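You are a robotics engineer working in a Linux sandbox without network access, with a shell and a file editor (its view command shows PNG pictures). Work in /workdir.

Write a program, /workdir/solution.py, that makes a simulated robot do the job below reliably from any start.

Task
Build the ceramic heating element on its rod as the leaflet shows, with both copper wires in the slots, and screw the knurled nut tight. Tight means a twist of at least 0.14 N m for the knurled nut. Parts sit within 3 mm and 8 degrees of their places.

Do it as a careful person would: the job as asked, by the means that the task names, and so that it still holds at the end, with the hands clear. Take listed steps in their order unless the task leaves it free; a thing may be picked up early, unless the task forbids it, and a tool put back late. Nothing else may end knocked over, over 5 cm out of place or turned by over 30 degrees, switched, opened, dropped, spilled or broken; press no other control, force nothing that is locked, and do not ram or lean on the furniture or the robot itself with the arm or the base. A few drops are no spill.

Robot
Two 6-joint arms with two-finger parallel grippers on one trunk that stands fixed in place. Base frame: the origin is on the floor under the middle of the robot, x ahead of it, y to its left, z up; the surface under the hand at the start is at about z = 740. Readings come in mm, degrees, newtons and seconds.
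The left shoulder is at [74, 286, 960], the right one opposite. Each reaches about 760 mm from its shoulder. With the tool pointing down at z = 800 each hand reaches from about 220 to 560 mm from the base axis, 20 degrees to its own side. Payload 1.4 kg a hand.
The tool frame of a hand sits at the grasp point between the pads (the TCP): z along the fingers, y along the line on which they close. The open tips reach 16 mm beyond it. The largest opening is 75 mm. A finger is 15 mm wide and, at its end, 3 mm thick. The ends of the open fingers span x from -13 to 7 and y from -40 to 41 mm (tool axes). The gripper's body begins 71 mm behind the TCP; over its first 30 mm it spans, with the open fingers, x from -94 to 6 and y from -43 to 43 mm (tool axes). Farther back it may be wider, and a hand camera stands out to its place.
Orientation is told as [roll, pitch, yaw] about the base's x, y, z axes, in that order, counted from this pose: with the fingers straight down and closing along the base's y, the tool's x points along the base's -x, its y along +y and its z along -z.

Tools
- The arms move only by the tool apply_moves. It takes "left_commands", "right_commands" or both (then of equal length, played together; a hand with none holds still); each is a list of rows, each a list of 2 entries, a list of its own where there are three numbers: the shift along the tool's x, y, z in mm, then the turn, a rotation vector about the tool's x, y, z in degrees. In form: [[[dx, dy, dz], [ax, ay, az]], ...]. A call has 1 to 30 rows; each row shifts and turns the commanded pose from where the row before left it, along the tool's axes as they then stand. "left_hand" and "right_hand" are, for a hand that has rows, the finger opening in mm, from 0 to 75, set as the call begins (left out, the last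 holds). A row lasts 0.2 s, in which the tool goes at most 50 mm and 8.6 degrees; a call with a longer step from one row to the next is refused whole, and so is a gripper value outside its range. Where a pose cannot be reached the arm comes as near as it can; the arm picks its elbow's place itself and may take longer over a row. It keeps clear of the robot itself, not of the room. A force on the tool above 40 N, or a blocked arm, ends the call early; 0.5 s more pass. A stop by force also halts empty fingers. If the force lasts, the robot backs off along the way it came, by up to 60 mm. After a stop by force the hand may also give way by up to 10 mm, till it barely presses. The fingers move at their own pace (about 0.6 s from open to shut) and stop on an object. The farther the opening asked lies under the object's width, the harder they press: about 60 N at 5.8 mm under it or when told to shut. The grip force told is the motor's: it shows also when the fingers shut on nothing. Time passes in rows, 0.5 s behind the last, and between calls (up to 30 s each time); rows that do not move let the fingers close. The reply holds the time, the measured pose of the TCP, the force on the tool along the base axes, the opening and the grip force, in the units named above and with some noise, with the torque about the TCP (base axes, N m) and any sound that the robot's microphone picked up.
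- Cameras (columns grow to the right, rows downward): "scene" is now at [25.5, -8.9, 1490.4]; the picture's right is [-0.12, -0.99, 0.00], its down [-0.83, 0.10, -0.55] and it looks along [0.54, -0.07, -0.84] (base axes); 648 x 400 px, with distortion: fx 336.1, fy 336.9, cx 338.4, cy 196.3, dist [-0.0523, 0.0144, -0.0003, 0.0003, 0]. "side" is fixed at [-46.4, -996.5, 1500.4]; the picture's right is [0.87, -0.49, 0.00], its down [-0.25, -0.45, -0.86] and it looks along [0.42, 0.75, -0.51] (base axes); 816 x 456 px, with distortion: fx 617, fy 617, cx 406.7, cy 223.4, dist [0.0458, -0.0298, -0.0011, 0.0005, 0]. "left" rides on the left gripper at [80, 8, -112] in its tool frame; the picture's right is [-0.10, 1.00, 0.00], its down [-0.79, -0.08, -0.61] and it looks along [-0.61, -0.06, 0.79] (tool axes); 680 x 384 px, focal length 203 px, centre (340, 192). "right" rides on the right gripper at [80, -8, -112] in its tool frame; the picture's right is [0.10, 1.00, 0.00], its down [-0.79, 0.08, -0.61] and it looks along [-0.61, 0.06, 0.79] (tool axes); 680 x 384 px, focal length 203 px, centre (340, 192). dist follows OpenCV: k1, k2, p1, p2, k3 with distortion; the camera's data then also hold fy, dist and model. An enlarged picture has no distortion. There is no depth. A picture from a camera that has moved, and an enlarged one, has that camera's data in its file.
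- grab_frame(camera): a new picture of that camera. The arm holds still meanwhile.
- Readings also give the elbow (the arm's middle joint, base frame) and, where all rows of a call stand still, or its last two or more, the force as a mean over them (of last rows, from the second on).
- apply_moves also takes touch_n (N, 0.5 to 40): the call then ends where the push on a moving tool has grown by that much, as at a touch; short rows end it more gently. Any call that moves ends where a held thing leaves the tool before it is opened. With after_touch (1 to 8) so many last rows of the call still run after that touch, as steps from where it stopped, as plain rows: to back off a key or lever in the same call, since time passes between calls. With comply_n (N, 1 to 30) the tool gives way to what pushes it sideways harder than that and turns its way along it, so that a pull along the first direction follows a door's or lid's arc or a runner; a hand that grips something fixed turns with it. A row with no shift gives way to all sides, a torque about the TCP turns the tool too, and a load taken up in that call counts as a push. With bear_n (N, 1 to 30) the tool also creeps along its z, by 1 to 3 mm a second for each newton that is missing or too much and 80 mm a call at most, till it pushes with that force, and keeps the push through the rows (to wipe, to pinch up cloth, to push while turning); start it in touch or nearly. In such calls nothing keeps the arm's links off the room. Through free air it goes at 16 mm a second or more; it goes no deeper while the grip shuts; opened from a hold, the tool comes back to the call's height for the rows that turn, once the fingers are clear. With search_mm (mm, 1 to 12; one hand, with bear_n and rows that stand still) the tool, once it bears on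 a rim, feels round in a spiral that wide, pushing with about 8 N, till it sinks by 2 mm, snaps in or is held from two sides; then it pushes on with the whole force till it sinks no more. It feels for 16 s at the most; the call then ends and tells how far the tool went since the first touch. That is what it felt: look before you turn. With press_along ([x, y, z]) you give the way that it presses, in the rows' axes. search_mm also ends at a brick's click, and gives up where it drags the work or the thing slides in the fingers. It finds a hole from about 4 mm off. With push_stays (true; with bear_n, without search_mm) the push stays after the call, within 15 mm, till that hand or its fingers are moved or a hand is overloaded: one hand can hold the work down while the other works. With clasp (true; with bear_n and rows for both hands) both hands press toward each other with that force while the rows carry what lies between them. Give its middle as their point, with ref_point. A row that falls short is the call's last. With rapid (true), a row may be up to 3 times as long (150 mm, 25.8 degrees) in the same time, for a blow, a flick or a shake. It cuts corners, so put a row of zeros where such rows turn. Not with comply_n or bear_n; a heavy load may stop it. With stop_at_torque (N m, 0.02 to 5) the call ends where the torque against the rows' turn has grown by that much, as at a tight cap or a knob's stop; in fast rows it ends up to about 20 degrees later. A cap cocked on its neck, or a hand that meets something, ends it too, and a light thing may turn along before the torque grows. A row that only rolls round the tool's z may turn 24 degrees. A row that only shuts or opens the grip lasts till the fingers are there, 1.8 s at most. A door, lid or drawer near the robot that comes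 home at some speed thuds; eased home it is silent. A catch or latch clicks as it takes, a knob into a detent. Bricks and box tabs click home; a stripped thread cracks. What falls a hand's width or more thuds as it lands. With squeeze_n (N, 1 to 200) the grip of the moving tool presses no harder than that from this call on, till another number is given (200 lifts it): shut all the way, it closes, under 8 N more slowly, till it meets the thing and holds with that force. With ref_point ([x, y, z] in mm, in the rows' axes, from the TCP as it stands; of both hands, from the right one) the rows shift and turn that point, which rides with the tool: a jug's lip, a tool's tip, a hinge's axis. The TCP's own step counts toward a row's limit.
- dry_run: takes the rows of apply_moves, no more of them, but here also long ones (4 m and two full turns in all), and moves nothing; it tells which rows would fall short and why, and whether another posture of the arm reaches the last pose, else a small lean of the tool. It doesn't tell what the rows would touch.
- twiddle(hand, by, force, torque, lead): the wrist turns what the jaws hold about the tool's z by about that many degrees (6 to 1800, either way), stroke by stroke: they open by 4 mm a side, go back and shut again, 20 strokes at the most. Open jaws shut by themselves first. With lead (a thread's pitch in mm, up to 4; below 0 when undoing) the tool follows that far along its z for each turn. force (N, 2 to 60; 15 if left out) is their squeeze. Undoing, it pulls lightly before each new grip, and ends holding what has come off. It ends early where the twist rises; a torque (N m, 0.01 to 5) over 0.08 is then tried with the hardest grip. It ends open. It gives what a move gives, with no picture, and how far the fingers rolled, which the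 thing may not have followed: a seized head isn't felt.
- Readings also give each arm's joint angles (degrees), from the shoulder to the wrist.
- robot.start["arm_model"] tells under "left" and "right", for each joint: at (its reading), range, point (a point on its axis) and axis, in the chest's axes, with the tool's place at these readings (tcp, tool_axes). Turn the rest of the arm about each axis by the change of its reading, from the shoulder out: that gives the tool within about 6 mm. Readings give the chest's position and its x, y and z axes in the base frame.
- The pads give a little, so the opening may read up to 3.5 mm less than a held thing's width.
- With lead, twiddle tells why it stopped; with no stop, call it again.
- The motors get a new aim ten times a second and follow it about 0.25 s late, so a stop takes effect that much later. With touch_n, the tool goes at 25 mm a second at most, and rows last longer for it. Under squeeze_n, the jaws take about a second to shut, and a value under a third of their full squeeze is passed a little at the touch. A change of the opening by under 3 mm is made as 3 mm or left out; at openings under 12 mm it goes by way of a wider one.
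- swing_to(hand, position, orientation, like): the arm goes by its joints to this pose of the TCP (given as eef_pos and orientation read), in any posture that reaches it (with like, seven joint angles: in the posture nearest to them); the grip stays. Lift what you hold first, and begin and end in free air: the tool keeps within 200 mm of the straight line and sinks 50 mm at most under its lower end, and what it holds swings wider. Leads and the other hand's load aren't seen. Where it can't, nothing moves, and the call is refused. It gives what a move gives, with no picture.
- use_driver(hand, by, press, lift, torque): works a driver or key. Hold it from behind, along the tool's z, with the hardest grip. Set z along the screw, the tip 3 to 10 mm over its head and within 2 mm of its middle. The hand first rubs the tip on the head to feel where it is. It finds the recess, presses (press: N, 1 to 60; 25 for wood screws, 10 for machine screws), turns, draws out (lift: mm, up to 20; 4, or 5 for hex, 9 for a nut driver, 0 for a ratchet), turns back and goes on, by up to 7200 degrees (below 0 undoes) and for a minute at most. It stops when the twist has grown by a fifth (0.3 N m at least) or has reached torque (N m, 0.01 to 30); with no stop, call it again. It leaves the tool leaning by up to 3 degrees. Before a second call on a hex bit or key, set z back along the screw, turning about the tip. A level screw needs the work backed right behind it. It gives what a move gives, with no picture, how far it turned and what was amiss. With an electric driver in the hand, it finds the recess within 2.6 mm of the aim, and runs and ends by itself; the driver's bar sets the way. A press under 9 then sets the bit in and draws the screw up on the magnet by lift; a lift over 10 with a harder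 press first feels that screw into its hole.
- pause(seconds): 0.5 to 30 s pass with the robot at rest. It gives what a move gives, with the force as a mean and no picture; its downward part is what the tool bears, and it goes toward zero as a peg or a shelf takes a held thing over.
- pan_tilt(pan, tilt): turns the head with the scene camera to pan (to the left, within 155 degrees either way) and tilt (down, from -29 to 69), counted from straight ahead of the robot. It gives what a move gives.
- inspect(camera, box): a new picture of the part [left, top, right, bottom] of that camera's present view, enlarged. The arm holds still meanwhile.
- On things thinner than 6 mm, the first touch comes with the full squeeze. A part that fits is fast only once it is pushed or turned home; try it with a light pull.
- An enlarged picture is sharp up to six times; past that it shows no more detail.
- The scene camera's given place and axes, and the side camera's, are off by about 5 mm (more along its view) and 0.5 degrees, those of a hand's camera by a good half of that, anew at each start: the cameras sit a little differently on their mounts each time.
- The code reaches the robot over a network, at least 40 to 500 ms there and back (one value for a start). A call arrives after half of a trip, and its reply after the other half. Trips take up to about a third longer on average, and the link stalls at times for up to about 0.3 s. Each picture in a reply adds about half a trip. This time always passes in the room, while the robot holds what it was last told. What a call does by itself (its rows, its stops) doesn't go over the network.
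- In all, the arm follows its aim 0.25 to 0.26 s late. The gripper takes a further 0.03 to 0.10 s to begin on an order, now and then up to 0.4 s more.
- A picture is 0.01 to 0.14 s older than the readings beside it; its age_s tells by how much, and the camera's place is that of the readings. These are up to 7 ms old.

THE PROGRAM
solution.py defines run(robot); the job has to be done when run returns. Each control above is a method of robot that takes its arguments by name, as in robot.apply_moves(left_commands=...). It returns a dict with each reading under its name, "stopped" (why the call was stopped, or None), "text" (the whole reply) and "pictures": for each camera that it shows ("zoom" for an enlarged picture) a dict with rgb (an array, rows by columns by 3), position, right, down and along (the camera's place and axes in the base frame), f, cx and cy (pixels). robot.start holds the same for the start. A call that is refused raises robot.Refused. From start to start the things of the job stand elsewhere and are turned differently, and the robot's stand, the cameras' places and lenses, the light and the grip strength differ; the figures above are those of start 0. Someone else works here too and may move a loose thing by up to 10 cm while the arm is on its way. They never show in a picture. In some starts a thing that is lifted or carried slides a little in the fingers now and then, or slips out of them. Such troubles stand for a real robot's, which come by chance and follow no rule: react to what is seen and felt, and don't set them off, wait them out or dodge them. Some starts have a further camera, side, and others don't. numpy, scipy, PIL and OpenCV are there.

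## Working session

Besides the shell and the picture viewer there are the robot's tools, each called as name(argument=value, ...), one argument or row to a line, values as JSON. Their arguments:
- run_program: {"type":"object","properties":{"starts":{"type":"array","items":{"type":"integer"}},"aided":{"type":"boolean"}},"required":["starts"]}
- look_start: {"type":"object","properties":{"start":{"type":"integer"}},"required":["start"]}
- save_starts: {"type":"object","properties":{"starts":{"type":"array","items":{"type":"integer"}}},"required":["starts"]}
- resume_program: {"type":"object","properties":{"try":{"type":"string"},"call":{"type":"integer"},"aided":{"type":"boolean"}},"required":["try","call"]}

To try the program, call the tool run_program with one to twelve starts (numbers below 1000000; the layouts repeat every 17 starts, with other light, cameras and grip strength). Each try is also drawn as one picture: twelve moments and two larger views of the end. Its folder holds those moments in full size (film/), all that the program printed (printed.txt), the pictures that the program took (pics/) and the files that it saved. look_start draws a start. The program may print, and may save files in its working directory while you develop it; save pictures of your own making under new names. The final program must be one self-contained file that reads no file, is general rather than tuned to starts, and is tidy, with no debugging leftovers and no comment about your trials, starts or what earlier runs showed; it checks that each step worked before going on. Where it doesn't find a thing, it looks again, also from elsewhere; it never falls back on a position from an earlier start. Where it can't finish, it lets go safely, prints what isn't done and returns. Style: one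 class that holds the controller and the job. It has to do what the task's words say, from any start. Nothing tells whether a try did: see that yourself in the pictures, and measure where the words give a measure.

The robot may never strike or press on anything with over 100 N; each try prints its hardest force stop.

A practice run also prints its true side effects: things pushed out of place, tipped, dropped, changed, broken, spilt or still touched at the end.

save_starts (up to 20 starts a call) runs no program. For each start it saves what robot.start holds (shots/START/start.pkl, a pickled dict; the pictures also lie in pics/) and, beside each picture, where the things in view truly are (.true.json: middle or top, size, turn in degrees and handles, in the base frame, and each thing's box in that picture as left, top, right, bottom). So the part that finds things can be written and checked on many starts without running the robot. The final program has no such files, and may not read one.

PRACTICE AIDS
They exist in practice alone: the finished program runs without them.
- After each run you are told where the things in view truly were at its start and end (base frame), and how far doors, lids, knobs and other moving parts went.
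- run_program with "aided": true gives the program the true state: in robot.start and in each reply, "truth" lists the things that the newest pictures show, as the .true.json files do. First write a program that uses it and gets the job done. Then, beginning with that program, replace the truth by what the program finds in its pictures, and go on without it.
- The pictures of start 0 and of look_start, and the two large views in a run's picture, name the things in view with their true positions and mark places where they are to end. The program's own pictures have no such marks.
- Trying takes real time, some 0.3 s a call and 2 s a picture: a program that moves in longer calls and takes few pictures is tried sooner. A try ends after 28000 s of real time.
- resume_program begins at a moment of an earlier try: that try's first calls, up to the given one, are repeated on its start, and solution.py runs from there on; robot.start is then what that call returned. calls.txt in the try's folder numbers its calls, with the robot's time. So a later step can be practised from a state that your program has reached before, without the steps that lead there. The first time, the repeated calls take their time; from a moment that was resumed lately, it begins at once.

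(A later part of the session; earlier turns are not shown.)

```bash
cd /workdir && cat dev/p4_control.py dev/p5_survey.py
```

```text
# ---------------------------------------------------------------- the robot and the kit, in mm and degrees

HANDS = ("left", "right")
SIDE = {"left": 1, "right": -1}
TREMBLE = np.array([0.9, 2.0, -1.8, 1.8, 1.3, 1.0])
SHOULDER_PLAY = 1.1
SAG_LIMIT = np.array([8.0, 8.0, 14.0, 2.5, 2.5, 2.5])

# Balls that fill one finger and the gripper's body: x, y (of a finger: beyond its pad), z, radius.
FINGER = np.array([(6, 1.5, 15, 1.4), (-4, 1.5, 15, 1.4), (4, 3, 3, 3), (-14, 3, 3, 3), (2, 6, -12, 5),
                   (-26, 6, -12, 5), (-1, 10, -30, 9), (-40, 10, -30, 9), (-5, 14, -55, 13), (-80, 14, -55, 13)])
BODY = np.array([(x, y, -86, 17) for x in (-80, -44, -8) for y in (-29, 0, 29)]
                + [(-44, 0, -125, 34), (-44, 0, -175, 36), (-44, 0, -225, 45),
                   (10, 0, -122, 6), (35, 0, -122, 6), (60, 0, -122, 6), (85, 0, -119, 20)])
GRIP_POINTS = [(3, 0, 10), (4, 0, 12), (5, 0, 14)]
NUT_HOLD = frame(NUT.waist * UP, tool_axes(0, 46)) @ frame(-np.array(GRIP_POINTS[0]))
NUT_STROKE = 96.0
TIGHT_TWIST = 0.28  # N m: twice what the task asks for, as the reading includes some friction
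REGRASP_COST = 7.0
ATTEMPTS = 9


def other(hand):
    return HANDS[hand == "left"]


def above(tool, height):
    """The tool drawn upward in the plane of its fingers."""
    return nudged(tool, height * unit(UP - tool[2, 1] * tool[:3, 1]))


def rows_for(poses):
    """The steps from each pose to the next, as the robot takes them."""
    steps = [inverse(start) @ end for start, end in zip(poses, poses[1:])]
    return [[step[:3, 3].tolist(), turn_of(step).tolist()] for step in steps]


class Job:
    """Drives the robot and builds the heating element."""

    def __init__(self, robot):
        self.robot = robot
        self.readings = start = robot.start
        chest = frame(start["chest position"], np.array(start["chest axes"]).T)
        self.arms = {hand: arm_of(start["arm_model"][hand], chest) for hand in HANDS}
        self.aim = {hand: self.tool(hand) for hand in HANDS}
        self.sag = {hand: np.zeros(6) for hand in HANDS}
        self.lenses = {name: view_of(start["pictures"][name]) for name in ("scene", *HANDS)}
        self.mounts = {hand: inverse(self.tool(hand)) @ frame(self.lenses[hand].eye, self.lenses[hand].axes.T)
                       for hand in HANDS}
        self.head = None
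        self.first_overview = None
        self.loose = []
        self.posts = []
        self.not_found = []
        self.failed_grasps = []
        self.load = None
        self.stacked = 0
        self.tight = False

    # ------------------------------------------------------------ readings and motion

    def call(self, control, **arguments):
        reply = getattr(self.robot, control)(**arguments)
        if "left_eef_pos" in reply:
            self.readings = reply
        return reply

    def tool(self, hand):
        """The tool's pose as it is read, brought into line with the scene camera."""
        axes = Rotation.from_euler("xyz", self.readings[hand + "_orientation"], degrees=True).as_matrix()
        return frame(self.readings[hand + "_eef_pos"] + self.arms[hand].offset, axes @ tool_axes(0, 0))

    def shift_arm(self, hand, shift):
        """Correct all that is known of an arm's place. Nothing moves."""
        arm = self.arms[hand]
        arm.offset, arm.points = arm.offset + shift, arm.points + shift
        arm.tool, self.aim[hand] = nudged(arm.tool, shift), nudged(self.aim[hand], shift)

    def gap(self, hand):
        return self.readings[hand + "_finger_gap"]

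    def outward(self, hand, point):
        """Heading from the hand's shoulder to a point."""
        return heading(point - self.arms[hand].points[0])

    def follow(self, hand, poses, opening=None, **options):
        """Lead the commanded pose through `poses`, one a row. Gives the reason if the arm was stopped."""
        if opening is not None:
            options[hand + "_hand"] = float(opening)
        for first in range(0, len(poses), 30):
            leg = [self.aim[hand], *poses[first:first + 30]]
            reply = self.call("apply_moves", **{hand + "_commands": rows_for(leg)}, **options)
            stopped = reply["stopped"] or "out of reach" in reply["text"] and f"the {hand} hand fell short"
            self.aim[hand] = self.tool(hand) if stopped else leg[-1]
            if stopped:
                return stopped
        return None

    def lead(self, hand, poses, **options):
        """Like `follow`, where a stop is a setback."""
        stopped = self.follow(hand, poses, **options)
        if stopped:
            raise RuntimeError(stopped)

    def move(self, hand, *poses, pace=35.0, **options):
        """Go along straight lines through `poses`, at `pace` mm a row."""
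        self.lead(hand, route([self.aim[hand], *poses], pace), **options)

    def can_reach(self, hand, *poses):
        rows = rows_for([self.aim[hand], *poses])
        return "short" not in self.call("dry_run", **{hand + "_commands": rows})["text"]

    def ease(self, hand, pose, rows=14):
        """Go a short way while the joints tremble less and less, which undoes their friction."""
        arm = self.arms[hand]
        (start, end), room = solve(arm, [self.aim[hand], pose])
        if room.min() < 1 - SPARE_REACH:
            raise RuntimeError(f"the {hand} arm is at the end of its reach")
        count = np.arange(rows + 1)[:, None]
        middle = end + (start - end) * np.maximum(0, 1 - (count + 1) / 3)
        self.lead(hand, chain(arm, middle + TREMBLE * (1 - count / rows) * (-1) ** count)[0])

    def approach(self, hand, pose, gain=0.7):
        """One eased step that brings the read pose to `pose`, allowing for the arm's sag."""
        sag = self.sag[hand]
        target = nudged(pose, -sag[:3], -sag[3:])
        way = difference(target, self.aim[hand])
        if length(way[:3]) > 20 or length(way[3:]) > 5:
            self.move(hand, target, pace=12)
        self.ease(hand, target)
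        error = difference(self.tool(hand), pose)
        sag[:] = np.clip(sag + gain * error, -SAG_LIMIT, SAG_LIMIT)
        return error

    def settle(self, hand, pose, level, height):
        """Bring the read pose to within about `level` mm sideways and `height` mm in height of `pose`."""
        for attempt in range(7):
            error = self.approach(hand, pose, 0.6)
            slack = 1 + 0.15 * attempt
            if length(error[:2]) < level * slack and abs(error[2]) < height * slack:
                return True
        return False

    def dip(self, hand, depth, play=SHOULDER_PLAY):
        """Lower the tool by the shoulder alone: the other joints' friction then keeps it from swerving."""
        arm = self.arms[hand]
        joints = np.tile(solve(arm, self.aim[hand])[0], (6, 1))
        radius = length((self.aim[hand][:3, 3] - chain(arm, joints[0])[2][0, 1])[:2])
        joints[:, 1] += np.linspace(0.7 * play, play + np.degrees(depth / radius), len(joints))
        self.lead(hand, chain(arm, joints)[0])

    def fingers(self, hand, opening, **options):
        self.follow(hand, [self.aim[hand]], opening, **options)

    def look(self, camera, middle, span):
        """An enlarged picture that shows `span` mm from top to bottom round the point `middle`."""
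        lens = self.lenses[camera]
        if camera in HANDS:
            pose = self.tool(camera) @ self.mounts[camera]
            lens.eye, lens.axes = pose[:3, 3], pose[:3, :3].T
        depth = (middle - lens.eye) @ lens.axes[2]
        stretch = length(middle - lens.eye) / depth
        half = lens.size / 2 * np.clip(span * stretch * lens.f / depth / lens.size[1], 1 / 6, 1)
        centre = np.clip(project(lens, middle), half, lens.size - half)
        reply = self.call("inspect", camera=camera, box=np.r_[centre - half, centre + half].tolist())
        view = view_of(reply["pictures"]["zoom"])
        if camera in HANDS:
            view.eye += self.arms[camera].offset
            view.tool = frame(view.eye, view.axes.T) @ inverse(self.mounts[camera])
        return view

    # ------------------------------------------------------------ keeping clear of things

    def columns(self, ignore):
        """What stands on the table, as upright cylinders: the middle of each one's top, and its radius."""
        tip = self.head[:3, 3]
        levels = ((0, 4), (min(WIRE_DROP, bare_rod(self.stacked)), 18), (ROD_LENGTH, 34), (HEAD_HEIGHT - 10, 46))
        found = [(tip - UP * depth, radius) for depth, radius in levels]
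        found += [(post, 12) for post in self.posts]
        for part in self.loose:
            if part is not ignore:
                wide, high = extent(part.kind, part.pose)
                found.append((part.pose[:3, 3] + high * UP, wide))
        return found

    def distances(self, points, ignore=None):
        """Rough distance of each point from the table and from what stands on it."""
        local = place(inverse(self.head), points)
        height = local[..., 2] + HEAD_HEIGHT
        found = [height + BOARD[2], np.maximum((np.abs(local[..., :2]) - BOARD[:2]).max(-1), height)]
        for top, radius in self.columns(ignore):
            found.append(np.maximum(length(points[..., :2] - top[:2]) - radius, points[..., 2] - top[2]))
        return np.min(found, 0)

    def elbow_room(self, points):
        """How far each point stays within the space over the board; beyond it stand the leaflet and other things."""
        x, y, z = np.moveaxis(place(inverse(self.head), points) + [0, 0, HEAD_HEIGHT], -1, 0)
        return np.minimum(BOARD[0] + np.minimum(80 + 0.7 * z, 280) - np.abs(x), BOARD[1] + 50 + 0.5 * z - y)

    def clearance(self, poses, opening, ignore=None):
        """For each tool pose the room round the fingers' ends, round the rest of the gripper, and to the sides."""
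        poses = np.reshape(poses, (-1, 4, 4))
        fingers = [(FINGER + [0, opening / 2, 0, 0]) * [1, side, 1, 1] for side in (1, -1)]
        balls = np.vstack([*fingers, BODY])
        points = balls[:, :3] @ poses[:, :3, :3].transpose(0, 2, 1) + poses[:, None, :3, 3]
        room, around = self.distances(points, ignore) - balls[:, 3], self.elbow_room(points) - balls[:, 3]
        return room[:, balls[:, 2] > 0].min(1), room[:, balls[:, 2] <= 0].min(1), around.min(1)

    def rest_pose(self, hand):
        """A pose beside the robot that leaves the table in the scene camera's sight."""
        return frame(self.arms[hand].points[0] + [170, 70 * SIDE[hand], 80], tool_axes(15 * SIDE[hand], 15))

    def easy_pose(self, hand, yaw, height):
        """A pose in the middle of the arm's reach."""
        return frame(self.arms[hand].points[0] * [1, 1, 0] + polar(340, np.radians(yaw), height), tool_axes(yaw, 35))

    def raised(self, hand, pose, height):
        """The pose lifted to `height`, and drawn toward an easy one as far as the arm's reach demands."""
        lifted = nudged(pose, max(0.0, height - pose[2, 3]) * UP)
        options = [lifted, *route([lifted, self.easy_pose(hand, self.outward(hand, pose[:3, 3]), lifted[2, 3])], 10)]
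        return options[np.argmax(solve(self.arms[hand], options)[1] > 5)]

    def travel(self, hand, goal, opening=None):
        """Go from one free pose to another, over what lies between them."""
        start, arm, tip = self.aim[hand], self.arms[hand], self.head[2, 3]
        ways = [[self.raised(hand, start, height), self.raised(hand, goal, height)] for height in (tip - 70, tip + 65)]
        ways.append([ways[1][0], self.easy_pose(hand, self.outward(hand, self.head[:3, 3]) / 2, tip + 70), ways[1][1]])
        for way in ways:
            poses = route(way, 15)
            if solve(arm, poses)[1].min() > 0 and np.min(self.clearance(poses, 75)[:2]) > 35:
                break
        self.move(hand, *way, goal, opening=opening)

    def park(self, hand):
        if length(difference(self.aim[hand], self.rest_pose(hand))[:3]) > 1:
            if self.head is None:
                self.move(hand, self.rest_pose(hand))
            else:
                self.travel(hand, self.rest_pose(hand), 75)

    # ------------------------------------------------------------ finding the kit

    def face_table(self):
        """Take both hands out of the scene camera's way."""
        for hand in HANDS:
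            self.park(hand)

    def find_head(self):
        """The head stands in the middle of the kit's board, with its wires along the board."""
        self.face_table()
        for pan, tilt in ((0, 55), (0, 45), (20, 55), (-20, 55)):
            self.call("pan_tilt", pan=pan, tilt=tilt)
            self.lenses["scene"] = view_of(self.call("grab_frame", camera="scene")["pictures"]["scene"])
            board = find_board(self.look("scene", MAP.mean((0, 1)) + UP * TABLE_HEIGHT, 800))
            if board.score > 0.13:
                self.head = nudged(board.pose, UP * HEAD_HEIGHT)
                return
        raise RuntimeError("the kit's board is not in sight")

    def align(self, hand):
        """Let the hand's camera look at the bare rod, to learn how far the arm's readings are off."""
        self.park(other(hand))
        for aside in (15, 30, 0):
            yaw = heading(self.head[:3, 1]) - aside * SIDE[hand]
            self.travel(hand, frame(self.head[:3, 3] + polar(-80, np.radians(yaw), 30), tool_axes(yaw, 35)))
            fit = self.sight_rod(hand, self.head, 45)
            if fit.score > SEEN:
                self.shift_arm(hand, self.head[:3, 3] - fit.pose[:3, 3])
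                return

    def survey(self, wanted):
        """Find the loose parts. While the wanted kind does not show, look from other places too."""
        self.face_table()
        self.loose = []
        middle = self.head[:3, 3] - UP * HEAD_HEIGHT
        overview = self.look("scene", middle, 800)
        self.search("scene", overview, changed_spots(overview, self.first_overview or overview))
        if self.first_overview is None:
            self.first_overview = overview
            self.note_posts()
        for (back, aside), hand in product(((130, 190), (60, 110)), HANDS):
            if any(part.kind is wanted for part in self.loose):
                return
            self.park(other(hand))
            spot = self.head[:3, 3] + [-back, aside * SIDE[hand], 70]
            self.travel(hand, frame(spot, tool_axes(heading(middle - spot) / 2, 10)), 75)
            self.search(hand, self.look(hand, middle, 2000), [])

    def missing(self, kind):
        """How many parts of this kind are neither on the rod nor known on the table."""
        return sum(due is kind for due in ORDER[self.stacked:]) - sum(part.kind is kind for part in self.loose)

    def is_taken(self, spot, margin):
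        """Whether the head or a known part stands at this spot."""
        things = [(self.head, 32), *((part.pose, part.kind.radius) for part in self.loose)]
        return any(length(pose[:2, 3] - spot[:2]) < radius + margin for pose, radius in things)

    def search(self, camera, overview, changed):
        """Look closely at the changed spots, then at the round ones, until no part is missing."""
        views, doubtful = [], []
        margin = 6 if camera == "scene" else 25
        stack = place(self.head, np.outer(np.linspace(bare_rod(self.stacked), HEAD_HEIGHT, 20), -UP))
        changed = [spot for spot in changed if self.elbow_room(spot) > -40]
        for spot in changed + [spot for spot in round_spots(overview) if self.elbow_room(spot) > -10 - margin]:
            kinds = [kind for kind in KINDS if self.missing(kind) > 0]
            hidden = length(np.cross(stack - overview.eye, unit(spot - overview.eye))).min() < 16 + margin
            if hidden or not kinds or self.is_taken(spot, margin):
                continue
            if not any(shows(view, spot, 42) for view in views):
                views.append(balanced(self.look(camera, spot, 180), self.head))
            view = next((view for view in views if shows(view, spot, 42)), views[-1])
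            fits = [recognise(view, kind, spot, 24) for kind in kinds if has_tint(view, kind, spot, 20)]
            if fits:
                part = max(fits, key=score_of)
                self.note_fit(view, part, spot)
                part.pose, part.camera = self.at_rest(part.kind, part.pose, view.eye), camera
                part.score += 0.08 * any(spot is new for new in changed)
                part.score -= 0.15 * sum(earlier.camera == camera and length(earlier.pose[:3, 3] - spot) < 35
                                         for earlier in self.not_found)
                if not self.is_taken(part.pose[:3, 3], margin):
                    (self.loose if part.score > 0.62 else doubtful).append(part)
        for part in sorted(doubtful, key=score_of, reverse=True):
            if part.score > 0.48 and self.missing(part.kind) > 0 and not self.is_taken(part.pose[:3, 3], margin):
                self.loose.append(part)

    def note_fit(self, *a): pass

    def at_rest(self, kind, pose, eye):
        """The pose moved along the line of sight until the part rests on the board, a post or the table."""
        pose = levelled(kind, pose)
        sight, high = pose[:3, 3] - eye, extent(kind, pose)[1]
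        on_table, on_board, on_post = (nudged(pose, sight * (TABLE_HEIGHT + ground + high - pose[2, 3]) / sight[2])
                                       for ground in (0, BOARD[2], BOARD[2] + POST_HEIGHT))
        beyond = (np.abs(place(inverse(self.head), on_board[:3, 3])[:2]) - BOARD[:2]).max()
        if beyond > (-15 if 0.2 < abs(pose[2, 2]) < 0.99 else 3):
            return on_table
        return on_post if any(length(post[:2] - on_post[:2, 3]) < 8 for post in self.posts) else on_board

    def note_posts(self):
        """The disc and the washer wait on low posts."""
        for part in self.loose:
            if part.kind is DISC or part.kind is WASHER:
                sight = part.pose[:3, 3] - self.lenses["scene"].eye
                part.pose = nudged(part.pose, sight * POST_HEIGHT / sight[2])
                self.posts.append(part.pose[:3, 3])

    def is_on_rod(self, kind):
        """Whether the scene camera shows the part in the next place on the rod."""
        self.face_table()
        seat = self.head @ frame(UP * (kind.height / 2 - bare_rod(self.stacked) + 4 * (kind is NUT)))
        view = balanced(self.look("scene", seat[:3, 3], 150), self.head)
        view.screens = [(partial(inside, head_model(bare_rod(self.stacked))[0]), self.head)]
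        fit = best_stance(view, kind, seat, (0,), 22)
        offset = length(np.cross(fit.pose[:3, 3] - seat[:3, 3], unit(seat[:3, 3] - view.eye)))
        self.note_seat(view, fit, seat, offset)
        return fit.score > 0.45 and offset < 8.5 and fit.pose[2, 2] > 0.9

    def note_seat(self, *a): pass
```

```bash
cd /workdir && cat dev/p6_stack.py
```

```text
    # ------------------------------------------------------------ choosing a grasp

    def hover(self, head, kind, gap):
        """Pose of a part whose underside is `gap` mm above the rod's tip."""
        return head @ frame(UP * (gap + kind.height / 2))

    def threading_options(self, hand, kind, grips):
        """For each pose of the part in the tool: its best turn on the rod, and the cost of that."""
        holds = np.linalg.inv(np.reshape(grips, (-1, 4, 4)))
        facing = self.outward(hand, self.head[:3, 3]) + 30 * (kind is NUT)
        yaws = np.degrees(np.arctan2(holds[:, 1, 2], holds[:, 0, 2])) + heading(self.head[:3, 0])
        turns = 180 * np.round((facing - yaws) / 180) if kind.slots else wrapped(facing - yaws)
        holds = np.array([spin(degrees) for degrees in turns]) @ holds
        room = np.min([solve(self.arms[hand], self.hover(self.head, kind, gap) @ holds)[1]
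                       for gap in (30, -bare_rod(self.stacked))], 0)
        lean = np.degrees(np.arccos(np.clip(-holds[:, 2, 2], -1, 1)))
        roll = np.degrees(np.arcsin(np.clip(np.abs(holds[:, 2, 1]), 0, 1)))
        cost = strain(room) + np.abs(lean - 46) / 8 + roll / 8
        if kind.slots:
            slant = np.abs(wrapped(yaws - heading(self.head[:3, 1]), 180))
            cost += np.interp(slant, [0, 20, 32, 45, 52, 58], [0.8, 0, 0, 1.5, 4, 9], right=np.inf)
        fits = (room > 1) & (lean > 27) & (lean < 65) & (roll < 20) & (holds[:, 2, 0] < 0)
        return turns, np.where(fits, cost, np.inf)

    def free_spot(self, hand, ignore):
        """A place on the board that has room round it and suits the hand."""
        spots = place(self.head, [(x, y, -HEAD_HEIGHT) for x in range(-220, 221, 20) for y in range(-80, 81, 20)])
        shoulder = self.arms[hand].points[0] * [1, 1, 0]
        lanes = spots[:, None] + unit(shoulder - spots * [1, 1, 0])[:, None] * np.array([[0], [60], [120]])
        room = np.min([length(lanes[..., :2] - top[:2]) - radius for top, radius in self.columns(ignore)], 0)
        room = (room + [0, 15, 15]).min(1)
        return spots[np.argmax(np.minimum(room, 75) - 0.15 * length(spots[:, :2] - shoulder[:2] - [430, 0]))]

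    def resting_options(self, hand, kind, grips, ignore=None):
        """For each pose of the part in the tool: the best tool pose to set it down from, and its cost.

        Best is upright, or so near it that it rocks upright, with the slots across the arm's way;
        else on its side, with its top toward the arm.
        """
        spot, rock = self.free_spot(hand, ignore), 12 if kind is NUT else 28
        outward = self.outward(hand, spot)
        owners, poses, costs = [], [], []
        for number, grip in enumerate(grips):
            upright = np.degrees(np.arctan2(-grip[0, 2], -grip[2, 2]))
            for tilt, yaw in product((0, 90, 180, 270), outward + np.arange(-90, 91, 15)):
                lean = wrapped(upright + tilt)
                askew = 0 if tilt % 180 else np.clip(np.clip(lean, -25, 50) - lean, -rock, rock)
                if not -52 < lean + askew < 60:
                    continue
                axes = tool_axes(yaw, lean + askew)
                part = frame(axes=axes) @ grip
                if tilt % 180:
                    astray = abs(wrapped(heading(-part[:3, 2]) - outward, 180 if kind.flips else 360))
                    costs.append(10 + np.interp(astray, [30, 90, 180], [0, 6, 30]))
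                else:
                    astray = kind.slots * abs(wrapped(heading(part[:3, 1]) - outward, 180))
                    costs.append(np.interp(astray, [25, 60, 90], [0, 2, 8]) + 40 * (tilt > 0 and not kind.flips))
                poses.append(frame(spot + UP * extent(kind, part)[1] - part[:3, 3], axes))
                owners.append(number)
        poses, owners = np.array(poses), np.array(owners)
        tips, body, _ = self.clearance(poses, 2 * kind.radius + 14, ignore)
        room = np.minimum(solve(self.arms[hand], poses)[1], solve(self.arms[hand], frame(45 * UP) @ poses)[1])
        costs = costs + strain(room) + 50 * (room < 3)
        costs += np.maximum(0, 12 - body) / 2 + np.maximum(0, -tips)
        best = [np.argmin(np.where(owners == number, costs, np.inf)) for number in range(len(grips))]
        return poses[best], costs[best]

    def grasps(self, hand, part):
        """Tool poses that pinch the part across its axis without touching anything else, and their costs."""
        kind, axis = part.kind, part.pose[:3, 2]
        middle = place(part.pose, kind.waist * UP)
        poses, costs = [], []
        for yaw, lean in product(self.outward(hand, middle) + np.arange(-90, 91, 6), (0, 12, 24, 34, 42, 46, 50, 55)):
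            level = tool_axes(yaw, lean)
            across = np.cross(axis, level[:, 2])
            across = unit(across) * np.sign(across @ level[:, 1]) if length(across) > 0.15 else level[:, 1]
            if abs(across @ axis) < 0.05 and abs(across[2]) < 0.65:
                axes = np.c_[np.cross(across, level[:, 2]), across, level[:, 2]]
                poses += [frame(middle - axes @ point, axes) for point in GRIP_POINTS]
                costs += [2 * abs(across[2]) + shallow for shallow in (0.0, 0.5, 2.5)]
        poses, costs = np.array(poses), np.array(costs)
        tips, body, around = self.clearance(poses, 2 * kind.radius + 18, part)
        room = np.minimum(*(solve(self.arms[hand], [above(pose, rise) for pose in poses])[1] for rise in (0, 45)))
        sight = middle + ((poses @ self.mounts[hand])[:, None, :3, 3] - middle) * np.array([[0.3], [0.5], [0.7]])
        screened = np.maximum(0, 8 - self.distances(sight + 5 * UP, part).min(1))
        costs += strain(room) + np.maximum(0, 16 - body) / 3 + 2 * np.maximum(0, 2 - tips)
        costs += np.maximum(0, 20 - around) / 5 + screened / 3
        for failed in self.failed_grasps:
            if length(failed.tool[:3, 3] - middle) < 30:
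                costs += 3 * (poses[:, :3, 2] @ failed.tool[:3, 2] > 0.95) + 2 * (failed.hand == hand)
        usable = (tips > -1.5) & (body > 5) & (room > 0)
        return poses[usable], costs[usable]

    def plans(self, part):
        """Ways to take the part: `direct` ones lead on to the rod, the others to a better place to lie."""
        found = []
        grasps = {hand: self.grasps(hand, part) for hand in HANDS}
        for direct, (hand, (poses, costs)) in product((True, False), grasps.items()):
            if not len(poses) or not direct and any(plan.direct and plan.cost < REGRASP_COST for plan in found):
                continue
            for lie in [part.pose, part.pose @ FLIP][:1 + (direct and part.kind.flips)]:
                grips = np.linalg.inv(poses) @ lie
                after = (self.threading_options(hand, part.kind, grips)[1] if direct
                         else self.resting_options(hand, part.kind, grips, part)[1] + REGRASP_COST)
                found += [Record(part=part, hand=hand, lie=lie, tool=tool, cost=cost, direct=direct)
                          for tool, cost in zip(poses, costs + after) if cost < 60]
        return found

    def choose_plan(self, kind):
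        """The cheapest way to take a part of this kind that the arm can really follow."""
        plans = [plan for part in self.loose if part.kind is kind for plan in self.plans(part)]
        if not plans:
            raise RuntimeError(f"no {kind.name} that can be grasped is in sight")
        refused = []
        for plan in sorted(plans, key=lambda option: option.cost):
            if all(hand != plan.hand or length(difference(plan.tool, tool)) > 12 for hand, tool in refused):
                if self.can_reach(plan.hand, self.raised(plan.hand, plan.tool, self.head[2, 3]), plan.tool):
                    return plan
                refused.append((plan.hand, plan.tool))
        raise RuntimeError(f"the {kind.name} is out of reach")

    # ------------------------------------------------------------ picking and setting down

    def find(self, hand, kind, expected, reach, span, doubt, unsure=False):
        """Find a part near its expected pose with a hand camera. If `unsure`, try its look-alike poses too."""
        view = self.look(hand, expected[:3, 3], span)
        fit = locate(view, kind.model, [expected], reach, doubt)
        fit = outdo(view, kind, fit, doubt) if unsure else fit
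        self.note_sight(hand, kind, expected, reach, view, fit)
        if fit.score < SEEN:
            raise RuntimeError(f"the {kind.name} is not where it was")
        upright = expected if fit.pose[:3, 2] @ expected[:3, 2] > 0 else expected @ FLIP
        return Record(pose=keep_turn(kind, fit.pose, upright), view=view)

    def note_sight(self, *a): pass

    def go_to_part(self, kind):
        """Bring a hand over a part of this kind. Gives the plan, once the hand's camera bears it out, and the fit."""
        for _ in range(4):
            plan = self.choose_plan(kind)
            hand, part = plan.hand, plan.part
            self.failed_grasps.append(plan)
            self.park(other(hand))
            self.travel(hand, above(plan.tool, 45), 2 * kind.radius + 20)
            self.not_found.append(part)
            fit = self.find(hand, kind, plan.lie, 30, 95, (20, 5), unsure=True)
            self.not_found.pop()
            tool = fit.pose @ inverse(plan.lie) @ plan.tool
            room = solve(self.arms[hand], [tool, above(tool, 45)])[1].min()
            if length(difference(fit.pose, plan.lie)[3:]) < 14 and room > -3:
                return plan, fit
            part.pose = levelled(kind, nudged(fit.pose, UP * (part.pose[2, 3] - fit.pose[2, 3])))
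        raise RuntimeError(f"the hands find no hold on the {kind.name}")

    def pick(self, plan, fit):
        """Take a part up, and check that it came along."""
        hand, kind, hold = plan.hand, plan.part.kind, inverse(plan.lie) @ plan.tool
        self.move(hand, above(fit.pose @ hold, 36), above(fit.pose @ hold, 16), pace=12)
        self.approach(hand, above(fit.pose @ hold, 7))
        for _ in range(4):
            fit = self.find(hand, kind, fit.pose, 6, 55, (5, 2))
            error = difference(self.tool(hand), fit.pose @ hold)
            if length(error[:2]) < 2 and abs(error[2]) < 2:
                break
            self.settle(hand, fit.pose @ hold, 1.3, 1.4)
        else:
            if length(error[:3]) > 6:
                raise RuntimeError(f"the hand does not get to the {kind.name}")
        self.fingers(hand, 0, squeeze_n=40 if kind is WASHER else 22)
        self.load = Record(hand=hand, kind=kind, grip=inverse(fit.view.tool) @ fit.pose,
                           ground=fit.pose[2, 3] - plan.lie[2, 3])
        self.loose = [part for part in self.loose if part is not plan.part]
        self.move(hand, nudged(self.aim[hand], 55 * UP), pace=12)
        self.check_load()
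        self.failed_grasps.pop()

    def holds_load(self):
        return self.load is not None and self.gap(self.load.hand) > 2 * self.load.kind.radius - 8

    def check_load(self):
        """Measure anew how the part sits in the fingers."""
        hand, kind = self.load.hand, self.load.kind
        if not self.holds_load():
            raise RuntimeError(f"the {kind.name} is not in the fingers")
        view = self.look(hand, place(self.tool(hand), self.load.grip[:3, 3]), 58)
        expected = view.tool @ self.load.grip
        depth = 0.1 if kind is WASHER else 3  # the pads hide the washer's width, and with it its distance
        fit = locate(view, kind.model, [expected], 8, (5, 4, depth))
        if fit.score < SEEN + 0.1:
            pivoted = [nudged(expected, degrees=view.tool[:3, 1] * degrees) for degrees in range(-40, 41, 8)]
            wider = refine(view, kind.model, locate(view, kind.model, pivoted, 14, (8, 6, depth), 8).pose, (5, 4, depth))
            fit = wider if wider.score > fit.score + 0.05 else fit
        self.note_sight(hand, kind, expected, 8, view, fit)
        unmoved = length(difference(fit.pose, expected)[:3]) < 2
        if fit.score < SEEN - 0.14 * unmoved:
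            raise RuntimeError(f"the {kind.name} does not show in the fingers")
        self.load.grip = inverse(view.tool) @ keep_turn(kind, fit.pose, expected)

    def lower(self, hand, way, step):
        """Go down by `way` mm, or until the hand no longer follows. Tells whether it got there."""
        floor = self.tool(hand)[2, 3] - way
        while self.tool(hand)[2, 3] > floor + 2:
            before = self.tool(hand)[2, 3]
            drop = np.clip(before - floor, 5, step)
            self.move(hand, nudged(self.aim[hand], -drop * UP), pace=6)
            if before - self.tool(hand)[2, 3] < drop / 3:
                return False
        return True

    def release(self, hand, opening):
        self.fingers(hand, opening)
        self.load = None

    def set_down(self):
        """Put the held part on a free place of the board."""
        hand, kind = self.load.hand, self.load.kind
        tool = nudged(self.resting_options(hand, kind, [self.load.grip])[0][0], UP * self.load.ground)
        self.travel(hand, nudged(tool, 45 * UP))
        self.move(hand, nudged(tool, 18 * UP), pace=10)
        self.lower(hand, self.tool(hand)[2, 3] - tool[2, 3] + 7, 6)
        self.move(hand, nudged(self.aim[hand], 2 * UP))
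        self.release(hand, 2 * kind.radius + 14)
        self.move(hand, nudged(self.aim[hand], 55 * UP), pace=12)

    # ------------------------------------------------------------ threading

    def rod_view(self, hand, tip, shown, margin):
        """A picture of the top `shown` mm of the rod, in which the held part counts as a screen."""
        view = self.look(hand, tip - UP * shown / 2, shown + 2 * margin)
        if self.load is not None:
            view.screens = [(partial(inside, self.load.kind.model[0]), view.tool @ self.load.grip)]
        return view

    def sight_rod(self, hand, expected, reach):
        """Fit of the head's pose as the hand's camera has it."""
        model, doubt = stack_model(self.stacked), 4 if reach > 10 else 1
        view = self.rod_view(hand, expected[:3, 3], bare_rod(self.stacked) + 20 if self.stacked else 110, reach + 3)
        rolls = (-4, -2, 0, 2, 4) if reach > 10 else (0,)
        guesses = [nudged(expected, degrees=view.axes[2] * roll) for roll in rolls]
        fit = locate(view, model, guesses, reach, (8, doubt, max(12, reach / 2)), 6)
        guesses = [nudged(fit.pose, degrees=UP * yaw) for yaw in (doubt + 1) * np.linspace(-1.5, 1.5, 5)]
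        fit = max((locate(view, model, [guess], 2.5 * doubt, (6, 3), 1) for guess in guesses), key=score_of)
        fit = refine(view, model, fit.pose, (10, 6), (3, 2, 2, 2))
        self.note_rod(view, model, fit)
        return fit

    def sight_tip(self, hand, head):
        """The head's pose, made exact at the rod's tip from a close picture."""
        bare = bare_rod(self.stacked)
        view, model = self.rod_view(hand, head[:3, 3], min(bare, 40), 8), head_model(min(bare, 50))
        fit = locate(view, model, [head], 3, (3, 0.1, 0.1))
        self.note_rod(view, model, fit)
        return fit.pose if fit.score > 0.3 else head

    def note_rod(self, *a): pass

    def over_rod(self, head, gap):
        """The tool pose that holds the part's underside `gap` mm above the rod's tip."""
        turns, costs = self.threading_options(self.load.hand, self.load.kind, self.load.grip)
        if np.isinf(costs[0]):
            raise RuntimeError(f"the {self.load.kind.name} sits badly in the fingers")
        return self.hover(head, self.load.kind, gap) @ spin(turns[0]) @ inverse(self.load.grip)

    def underside(self, head):
        """Middle of the held part's underside, from the rod's tip."""
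        pose = inverse(head) @ self.tool(self.load.hand) @ self.load.grip
        return place(pose, -UP * self.load.kind.height / 2)

    def thread(self):
        """Bring the held part's hole over the rod's tip and on to it. Gives the head's pose as seen."""
        hand, head = self.load.hand, self.head
        self.travel(hand, self.over_rod(head, 32))
        for lift in (0, 12, 24):
            if lift:
                self.move(hand, self.over_rod(head, 32 + lift), pace=8)
            self.check_load()
            fit = self.sight_rod(hand, head, 24 + lift / 2)
            if fit.score > SEEN:
                break
        else:
            raise RuntimeError("the rod does not show")
        head = fit.pose
        for beyond in (-0.4, -1, 1, -2.5, 2.5, -4, 4):
            self.move(hand, self.over_rod(head, 19), pace=6)
            self.settle(hand, self.over_rod(head, 11), 1.8, 2.5)
            self.check_load()
            fit = self.sight_rod(hand, head, 5)
            head = self.sight_tip(hand, fit.pose if fit.score > SEEN else head)
            ahead = unit(self.tool(hand)[:3, 2] * [1, 1, 0])
            self.settle(hand, nudged(self.over_rod(head, 6), ahead * beyond), 0.6, 2.5)
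            if self.enter(head):
                return head
            self.move(hand, nudged(self.aim[hand], 20 * UP), pace=6)
        raise RuntimeError(f"the {self.load.kind.name} does not go on the rod")

    def enter(self, head):
        """Dip the held part on to the rod. False if it meets the tip instead."""
        hand, kind, before = self.load.hand, self.load.kind, self.load.grip
        for attempt in range(3):
            self.dip(hand, *((4, 0) if attempt else (self.underside(head)[2] + 7,)))
            if kind is NUT and attempt == 1:
                self.twist_load(-60)
            self.check_load()
            shift = difference(self.load.grip, before)
            if length(shift[:3]) > 3 or angle(self.load.grip[:3, 2], before[:3, 2]) > 7:
                return False
            if self.underside(head)[2] < -3.5 and (attempt or kind is not NUT):
                return length(self.underside(head)[:2]) < 6 + 4 * (kind is NUT)
        return False

    def twist_load(self, degrees):
        """Turn the held part about its own axis."""
        hand, part = self.load.hand, self.aim[self.load.hand] @ self.load.grip
        self.lead(hand, [pose @ inverse(self.load.grip) for pose in route([part, part @ spin(degrees)], 30)])

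    def slide_home(self, head):
        """Lower the threaded part over the wires to just above its seat."""
        hand, kind = self.load.hand, self.load.kind
        if kind.slots:
            self.lower(hand, self.underside(head)[2] + WIRE_DROP - 6, 30)
            self.lower(hand, self.underside(head)[2] + WIRE_DROP + 10, 10)
            for degrees in (7, -14, 21, -28, 0):
                if self.underside(head)[2] < -WIRE_DROP - 4:
                    break
                if not degrees:
                    raise RuntimeError(f"the {kind.name}'s slots do not meet the wires")
                self.twist_load(degrees)
        tool = inverse(head) @ self.tool(hand)
        fingertip = place(tool, [7, 0, 16])[2]
        to_seat = min(self.underside(head)[2], fingertip) + bare_rod(self.stacked) - 3
        to_palm = fingertip + 87 / -tool[2, 2] - 12
        self.lower(hand, min(to_seat, to_palm), 30)

    def withdraw(self, hand):
        """Draw the open fingers back from the rod."""
        back = -unit(self.tool(hand)[:3, 2] * [1, 1, 0])
        self.move(hand, nudged(self.aim[hand], 45 * back + 20 * UP), pace=15)

    def mount(self, kind):
        """Put a part of this kind on the rod, or else where it can be grasped better."""
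        if not any(part.kind is kind for part in self.loose):
            self.survey(kind)
        plan, fit = self.go_to_part(kind)
        self.pick(plan, fit)
        if not plan.direct:
            self.set_down()
            return
        head = self.thread()
        if kind is not NUT:
            self.slide_home(head)
        self.release(plan.hand, 2 * kind.radius + 25)
        self.withdraw(plan.hand)
        self.shift_arm(plan.hand, (self.head[:3, 3] - head[:3, 3]) / 2)
```

```bash
cd /workdir && cat dev/p7_nut.py dev/p9_run.py; cat dev/spy.py dev/full.py; cat mk.sh ev.sh; cat dev/lib.py
```

```text
    # ------------------------------------------------------------ screwing the nut down

    def sight_nut(self, hand):
        """How far the open hand is from its place round the nut, and the gap that is left under the nut."""
        fit = self.find(hand, NUT, self.tool(hand) @ inverse(NUT_HOLD), 12, 70, (5, 3))
        seated = (NUT.height + DISC.height) / 2 + WASHER.height
        disc = locate(fit.view, COVERED_DISC, [fit.pose @ frame(-UP * (seated + 3))], 6, (5, 2))
        error = difference(fit.view.tool @ inverse(NUT_HOLD), fit.pose) * [1, 1, 1, 1, 1, 0]
        return Record(pose=fit.pose, error=error, gap=place(inverse(disc.pose), fit.pose[:3, 3])[2] - seated)

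    def arc_to(self, hand, end):
        """Tool poses that swing the hand round the nut to `end`, a commanded pose of the nut."""
        return [pose @ NUT_HOLD for pose in route([self.aim[hand] @ inverse(NUT_HOLD), end], 30)]

    def twist(self, hand):
        return self.readings[hand + "_moment"][2]

    def feel_twist(self, hand, end, friction):
        """Turn the nut in small steps until it resists enough. Gives the twist that was reached."""
        self.fingers(hand, 0, squeeze_n=50)
        start, most = self.aim[hand] @ inverse(NUT_HOLD), 0.0
        way = difference(end, start)
        for share in np.linspace(0, 1, 25)[1:]:
            self.lead(hand, [nudged(start, way[:3] * share, way[3:] * share) @ NUT_HOLD] * 2)
            most = max(most, self.twist(hand) - friction)
            if most > TIGHT_TWIST:
                break
        return most

    def tighten(self, attempt):
        """Screw the nut down stroke by stroke, letting go in between, until it is seated and tight."""
        tip = self.head[:3, 3]
        hand = sorted(HANDS, key=lambda side: length(tip - self.arms[side].points[0]))[attempt % 2]
        nut = frame(tip - 3 * UP) @ spin(self.outward(hand, tip) + NUT_STROKE / 2)
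        self.park(other(hand))
        self.travel(hand, nudged(nut @ NUT_HOLD, 45 * UP), 46)
        nut = self.find(hand, NUT, nut, 24, 85, (20, 5)).pose
        self.move(hand, nudged(nut @ NUT_HOLD, 35 * UP), nudged(nut @ NUT_HOLD, 12 * UP), pace=10)
        self.settle(hand, nut @ NUT_HOLD, 2, 2)
        start = self.aim[hand] @ inverse(NUT_HOLD)
        end = start @ spin(-NUT_STROKE)
        self.lead(hand, self.arc_to(hand, end))
        frictions, gaps, stopped, twist = [self.twist(hand)], [], None, 0.0
        for _ in range(60):
            seen = self.sight_nut(hand)
            gaps.append(seen.gap)
            if twist > TIGHT_TWIST and seen.gap < 2.2:
                self.tight = True
                self.withdraw(hand)
                return
            stalled = len(gaps) > 6 and gaps[-7] - gaps[-1] < 0.5
            if len(gaps) > 14 and gaps[-15] - gaps[-1] < 0.5:
                break
            if not stopped and twist < TIGHT_TWIST:
                end = nudged(end, -0.7 * seen.error[:3], -0.5 * seen.error[3:])
            start = self.return_to(hand, start)
            if stopped or stalled or seen.gap < 1.2:
                stopped, twist = None, self.feel_twist(hand, end, np.median(frictions))
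            else:
                self.fingers(hand, 0, squeeze_n=20)
                stopped, twist = self.follow(hand, self.arc_to(hand, end), stop_at_torque=0.2), 0.0
                frictions.append(self.twist(hand))
            self.fingers(hand, 46)
        raise RuntimeError("the nut does not get tight")

    def return_to(self, hand, start):
        """Swing the open hand back round the nut and centre it there. Gives a better `start` for the next time."""
        self.lead(hand, self.arc_to(hand, start))
        seen = self.sight_nut(hand)
        if length(seen.error[:2]) > 3.5 or abs(seen.error[2]) > 2.5:
            self.settle(hand, seen.pose @ NUT_HOLD, 2, 1.8)
        return nudged(start, -0.7 * seen.error[:3], -0.5 * seen.error[3:])

    # ------------------------------------------------------------ the job

    def let_go(self):
        """Get the hands up out of the work, and put down what they hold."""
        tip = self.head[:3, 3]
        self.call("pause", seconds=1)
        if not self.holds_load():
            self.load = None
        for hand in HANDS:
            if self.load is None or self.load.hand != hand:
                self.fingers(hand, np.clip(self.gap(hand), 50, 75))
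            here = self.tool(hand)[:3, 3]
            height = tip[2] + 35 if length(here[:2] - tip[:2]) < 50 else TABLE_HEIGHT + 80
            if here[2] < height:
                self.follow(hand, route([self.aim[hand], nudged(self.aim[hand], UP * (height - here[2]))], 10))
        if self.load is not None:
            self.set_down()

    def step(self, attempt):
        """Try the next step of the leaflet, and see whether it worked."""
        stage = self.stacked
        if self.load is not None:
            self.let_go()
        try:
            if stage < len(ORDER):
                self.mount(ORDER[stage])
            else:
                self.tighten(attempt)
        except (RuntimeError, self.robot.Refused) as setback:
            print("Setback:", setback)
            self.let_go()
        self.stacked = min(stage, len(ORDER) - 1)
        if self.is_on_rod(ORDER[self.stacked]):
            self.stacked += 1
        else:
            self.loose, self.tight = [], False

    def work(self):
        self.find_head()
        self.survey(ORDER[0])
        for hand in HANDS:
            self.align(hand)
        attempts = [0] * (len(ORDER) + 1)
        while not self.tight and attempts[self.stacked] < ATTEMPTS:
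            attempts[self.stacked] += 1
            try:
                self.step(attempts[self.stacked] - 1)
            except (RuntimeError, self.robot.Refused) as setback:
                print("Setback:", setback)

    def report(self):
        if self.tight:
            print("The element is built and its nut is tight.")
        else:
            undone = [f"put on the {kind.name}" for kind in ORDER[self.stacked:]] + ["tighten the nut"]
            print("Not done: " + ", ".join(undone) + ".")


def run(robot):
    job = Job(robot)
    try:
        job.work()
    except RuntimeError as problem:
        print("Stopped:", problem)
    job.report()


# ================================================================ development harness
import pickle, builtins, time, traceback
np.set_printoptions(precision=2, suppress=True, linewidth=220)
_out = open('out.txt', 'w')
def print(*a, **k): builtins.print(*a, **k, file=_out); _out.flush()
LOG = []; TRUTH = {}; CUR = Record(t=0)
class Spy:
    def __init__(s, robot):
        s._r = robot; s.start = robot.start; s.Refused = robot.Refused; s.note('start', {}, robot.start)
    def note(s, name, k, r):
        LOG.append((name, k, {a: b for a, b in r.items() if a != 'pictures'},
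                    {c: {a: (b if a != 'rgb' else cv2.imencode('.jpg', b[..., ::-1], [1, 96, cv2.IMWRITE_JPEG_SAMPLING_FACTOR, cv2.IMWRITE_JPEG_SAMPLING_FACTOR_444])[1]) for a, b in p.items()} for c, p in r.get('pictures', {}).items()}))
        CUR.t = r.get('t', CUR.t)
        if r.get('stopped'): print('  !! stopped', len(LOG) - 1, name, r['stopped'])
        txt = r.get('text', '')
        for line in txt.split('\n'):
            if 'sound' in line.lower() or 'hear' in line.lower(): print('  !! sound', len(LOG) - 1, line)
        for n in {t['name'] for t in r.get('truth', [])}: TRUTH[n] = [t for t in r['truth'] if t['name'] == n]
    def __getattr__(s, name):
        def f(**k):
            r = getattr(s._r, name)(**k); s.note(name, k, r); return r
        return f
def truth(name, near=None):
    L = TRUTH.get(name, [])
    if near is not None and L: L = [min(L, key=lambda t: length(np.array(t['centre']) - near))]
    return [(*map(int, t['centre']), int(t['yaw']), t['tilt']) for t in L]
def overlay(view, *mp):
    im = (255 * (view.rgb[..., ::-1] / view.rgb.max()) ** .7).astype(np.uint8).copy()
    for m, pose in mp:
        for q in outline(view, m, pose)[1]: cv2.circle(im, tuple(np.round(q * 16).astype(int)), 10, (0, 255, 0), -1, cv2.LINE_AA, 4)
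    return im[::-1, ::-1].copy() if view.axes[1, 2] > 0 else im
def pic(name, view, *mp): cv2.imwrite(f'v{len(LOG) - 1:04d}_{name}.jpg', overlay(view, *mp))
def say(*a): print(f'[{len(LOG) - 1} {CUR.t:.0f}s]', *a)
def save(): pickle.dump(LOG, open('log.pkl', 'wb'))
class Dev(Job):
    def show(s,h,tag=''):
        r=s.readings; say(tag,h[0],s.tool(h)[:3,3],'err',difference(s.tool(h),s.aim[h]),'F',r[h+'_force'],'M',r[h+'_moment'],'gap',r[h+'_finger_gap'],r[h+'_finger_force'])
    def look(s,*a):
        s.view=super().look(*a); return s.view
    def note_sight(s,hand,kind,expected,reach,view,f):
        pic(kind.name[-4:].strip(),view,(kind.model,f.pose))
        say('sight',hand[0],kind.name[-6:],reach,'sc %.2f ag %.2f'%(f.score,sweep(view,kind.model,f.pose,0,1).score),difference(keep_turn(kind,f.pose,expected),expected).round(1),'grip',place(inverse(view.tool),f.pose[:3,3]).round(1),'gap',s.gap(hand),truth(kind.name,f.pose[:3,3]))
    def note_rod(s,view,model,fit):
        pic('rod',view,(model,fit.pose)); say('  rod fit',round(fit.score,2),difference(fit.pose,s.head).round(1))
    def note_fit(s,view,part,spot):
        if part.score>.4: pic('fit'+part.kind.name[-3:],view,(part.kind.model,part.pose)); say('  found',part.kind.name,round(part.score,2),part.pose[:3,3].round(),'tilt',round(angle(part.pose[:3,2],UP)),truth(part.kind.name,part.pose[:3,3]))
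    def note_seat(s,view,fit,seat,offset):
        pic('seat',view,(fit.kind.model,fit.pose)); say('SEAT',fit.kind.name,round(fit.score,2),'off',round(offset,1),difference(fit.pose,seat).round(1),truth(fit.kind.name,seat[:3,3]),truth('element head'))
    def shift_arm(s,hand,d):
        super().shift_arm(hand,d); say('ALIGN',hand,d.round(1),s.arms[hand].offset.round(1))
    def survey(s,k):
        super().survey(k); say('SURVEY',[(p.kind.name[-4:],*p.pose[:3,3].round().astype(int).tolist()) for p in s.loose])
    def sight_tip(s,hand,*a):
        h=super().sight_tip(hand,*a)
        P=s.view.tool@s.load.grip; T=truth(s.load.kind.name,P[:3,3]); TH=truth('element head')
        rel=s.head[:3,:3]@place(inverse(h),P[:3,3]); z=heading(s.tool(hand)[:3,2])
        say('  tip moved',difference(h,a[0])[:3].round(1),*(('az',round(z),'err(fwd,left,up)',(turn([0,0,-z])@(rel-(np.array(T[0][:3])-TH[0][:3]-[0,0,81]))).round(1),TH[0]) if T and TH else ()))
        return h
    def enter(s,head):
        ok=super().enter(head); say('ENTER',s.load.kind.name,ok,s.underside(head).round(1)); return ok
    def lower(s,hand,*a):
        ok=super().lower(hand,*a); say('  lower',np.round(a,1),ok,s.tool(hand)[:3,3].round(1),'lag',round(s.tool(hand)[2,3]-s.aim[hand][2,3],1),s.readings[hand+'_force']); return ok
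    def twist_load(s,d):
        say('  twist load',d); super().twist_load(d)
    def set_down(s):
        say('SET DOWN'); super().set_down()
    def settle(s,hand,*a):
        n=len(LOG); ok=super().settle(hand,*a); say('  settle',len(LOG)-n,ok,difference(s.tool(hand),a[0]).round(1)); return ok
    def choose_plan(s,kind):
        t=time.time(); p=super().choose_plan(kind); T=p.tool
        say('PLAN',kind.name,p.lie[:3,3].round(),p.hand,'direct' if p.direct else 'REGRASP','yaw',round(heading(T[:3,2])),'lean',round(angle(T[:3,2],-UP)),'cost',round(p.cost,1),(inverse(T)@p.lie)[:3,3].round(),round(time.time()-t,1)); return p
    def sight_nut(s,hand):
        n=super().sight_nut(hand); say('  nut',n.error.round(1),'gap',round(n.gap,2),'Mz',s.twist(hand)); return n
    def feel_twist(s,hand,end,fr):
        n=len(LOG); t=super().feel_twist(hand,end,fr); say('TWIST',round(t,2),'friction',fr,[e[2][hand+'_moment'][2] for e in LOG[n:]]); return t
    def step(s,attempt):
        s.snap(); say('STEP',s.stacked,attempt); super().step(attempt)
    def snap(s):
        d={k:v for k,v in s.__dict__.items() if k not in('robot','view')}
        d['readings']={k:v for k,v in d['readings'].items() if k!='pictures'}
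        d['lenses']={k:Record(**{a:b for a,b in v.__dict__.items() if a!='rgb'}) for k,v in d['lenses'].items()}
        if s.first_overview: d['first_overview']=Record(**dict(s.first_overview.__dict__,rgb=cv2.imencode('.jpg',s.first_overview.rgb.round().astype(np.uint8),[1,95])[1]))
        pickle.dump(d,open(f'state_{len(LOG)-1:04d}.pkl','wb'))
    def fingerpic(s,h,tag,span=55):
        T=s.tool(h); v=s.look(h,place(T,[3,0,10]),span); im=(255*(v.rgb[...,::-1]/v.rgb.max())**.6).astype(np.uint8).copy()
        cv2.imwrite(f'v{len(LOG)-1:04d}_{tag}.jpg',im[::-1,::-1]); return v
def restored(robot,blob):
    import base64,zlib
    s=Dev.__new__(Dev); s.__dict__.update(pickle.loads(zlib.decompress(base64.b64decode(blob)))); s.robot=Spy(robot)
    K={k.name:k for k in ORDER}
    if s.first_overview: s.first_overview.rgb=cv2.imdecode(s.first_overview.rgb,1).astype(np.float32)
    for p in s.loose+s.not_found+[f.part for f in s.failed_grasps]+[s.load]*bool(s.load): p.kind=K[p.kind.name]
    return s
def finish(s,f):
    try: f()
    except Exception: print(traceback.format_exc())
    s.report(); say('END'); save()
def run(robot):
    s=Dev(Spy(robot)); finish(s,s.work)
cat dev/p[0-9]_*.py dev/spy.py "$@" > solution.py
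for d in /workdir/runs/$1*; do echo "=== $(basename $d)"; grep -E "${2:-Setback|REGRASP|ENTER.*False|!!|Trace|Error|built|Not done|Stopped}" $d/out.txt | sed 's/  */ /g' | cut -c1-${3:-150} | uniq -c | head -${4:-24}; done
import sys; sys.path.insert(0,'/workdir/dev'); sys.path.insert(0,'/workdir')
from logs import *; from mos import mosaic
import glob as _g
exec(compile(''.join(open(_f).read() for _f in sorted(_g.glob('/workdir/dev/p[0-9]_*.py'))),'/workdir/solution.py','exec'))
np.set_printoptions(precision=2,suppress=True,linewidth=220)
def overlay(view, *mp):
    im = (255 * (view.rgb[..., ::-1] / view.rgb.max()) ** .7).astype(np.uint8).copy()
    for m, pose in mp:
        for q in outline(view, m, pose)[1]: cv2.circle(im, tuple(np.round(q * 16).astype(int)), 10, (0, 255, 0), -1, cv2.LINE_AA, 4)
    return im[::-1, ::-1].copy() if view.axes[1, 2] > 0 else im
def tool_at(L,i,h):
    r=[e[2] for e in L[:i+1] if h+'_eef_pos' in e[2]][-1]
    return frame(r[h+'_eef_pos'],Rotation.from_euler('xyz',r[h+'_orientation'],degrees=True).as_matrix()@np.diag([-1,1,-1.]))
def true_at(L,i,name):
    for e in L[i::-1]:
        T=[t for t in e[2].get('truth',[]) if t['name']==name]
        if T: return T
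def replay(L):
    """commanded poses after each call"""
    s=L[0][2]; chest=frame(s['chest position'],np.array(s['chest axes']).T)
    arms={h:arm_of(s['arm_model'][h],chest) for h in ('left','right')}
    aim={h:tool_at(L,0,h) for h in arms}; out=[]
    for i,e in enumerate(L):
        rows={}
        for h in arms:
            if e[0]=='apply_moves' and h+'_commands' in e[1]:
                rows[h]=[]
                for d,w in e[1][h+'_commands']: aim[h]=aim[h]@frame(d,turn(w)); rows[h].append(aim[h])
                if e[2]['stopped']: aim[h]=tool_at(L,i,h)
        out.append(rows)
    return arms,out
```

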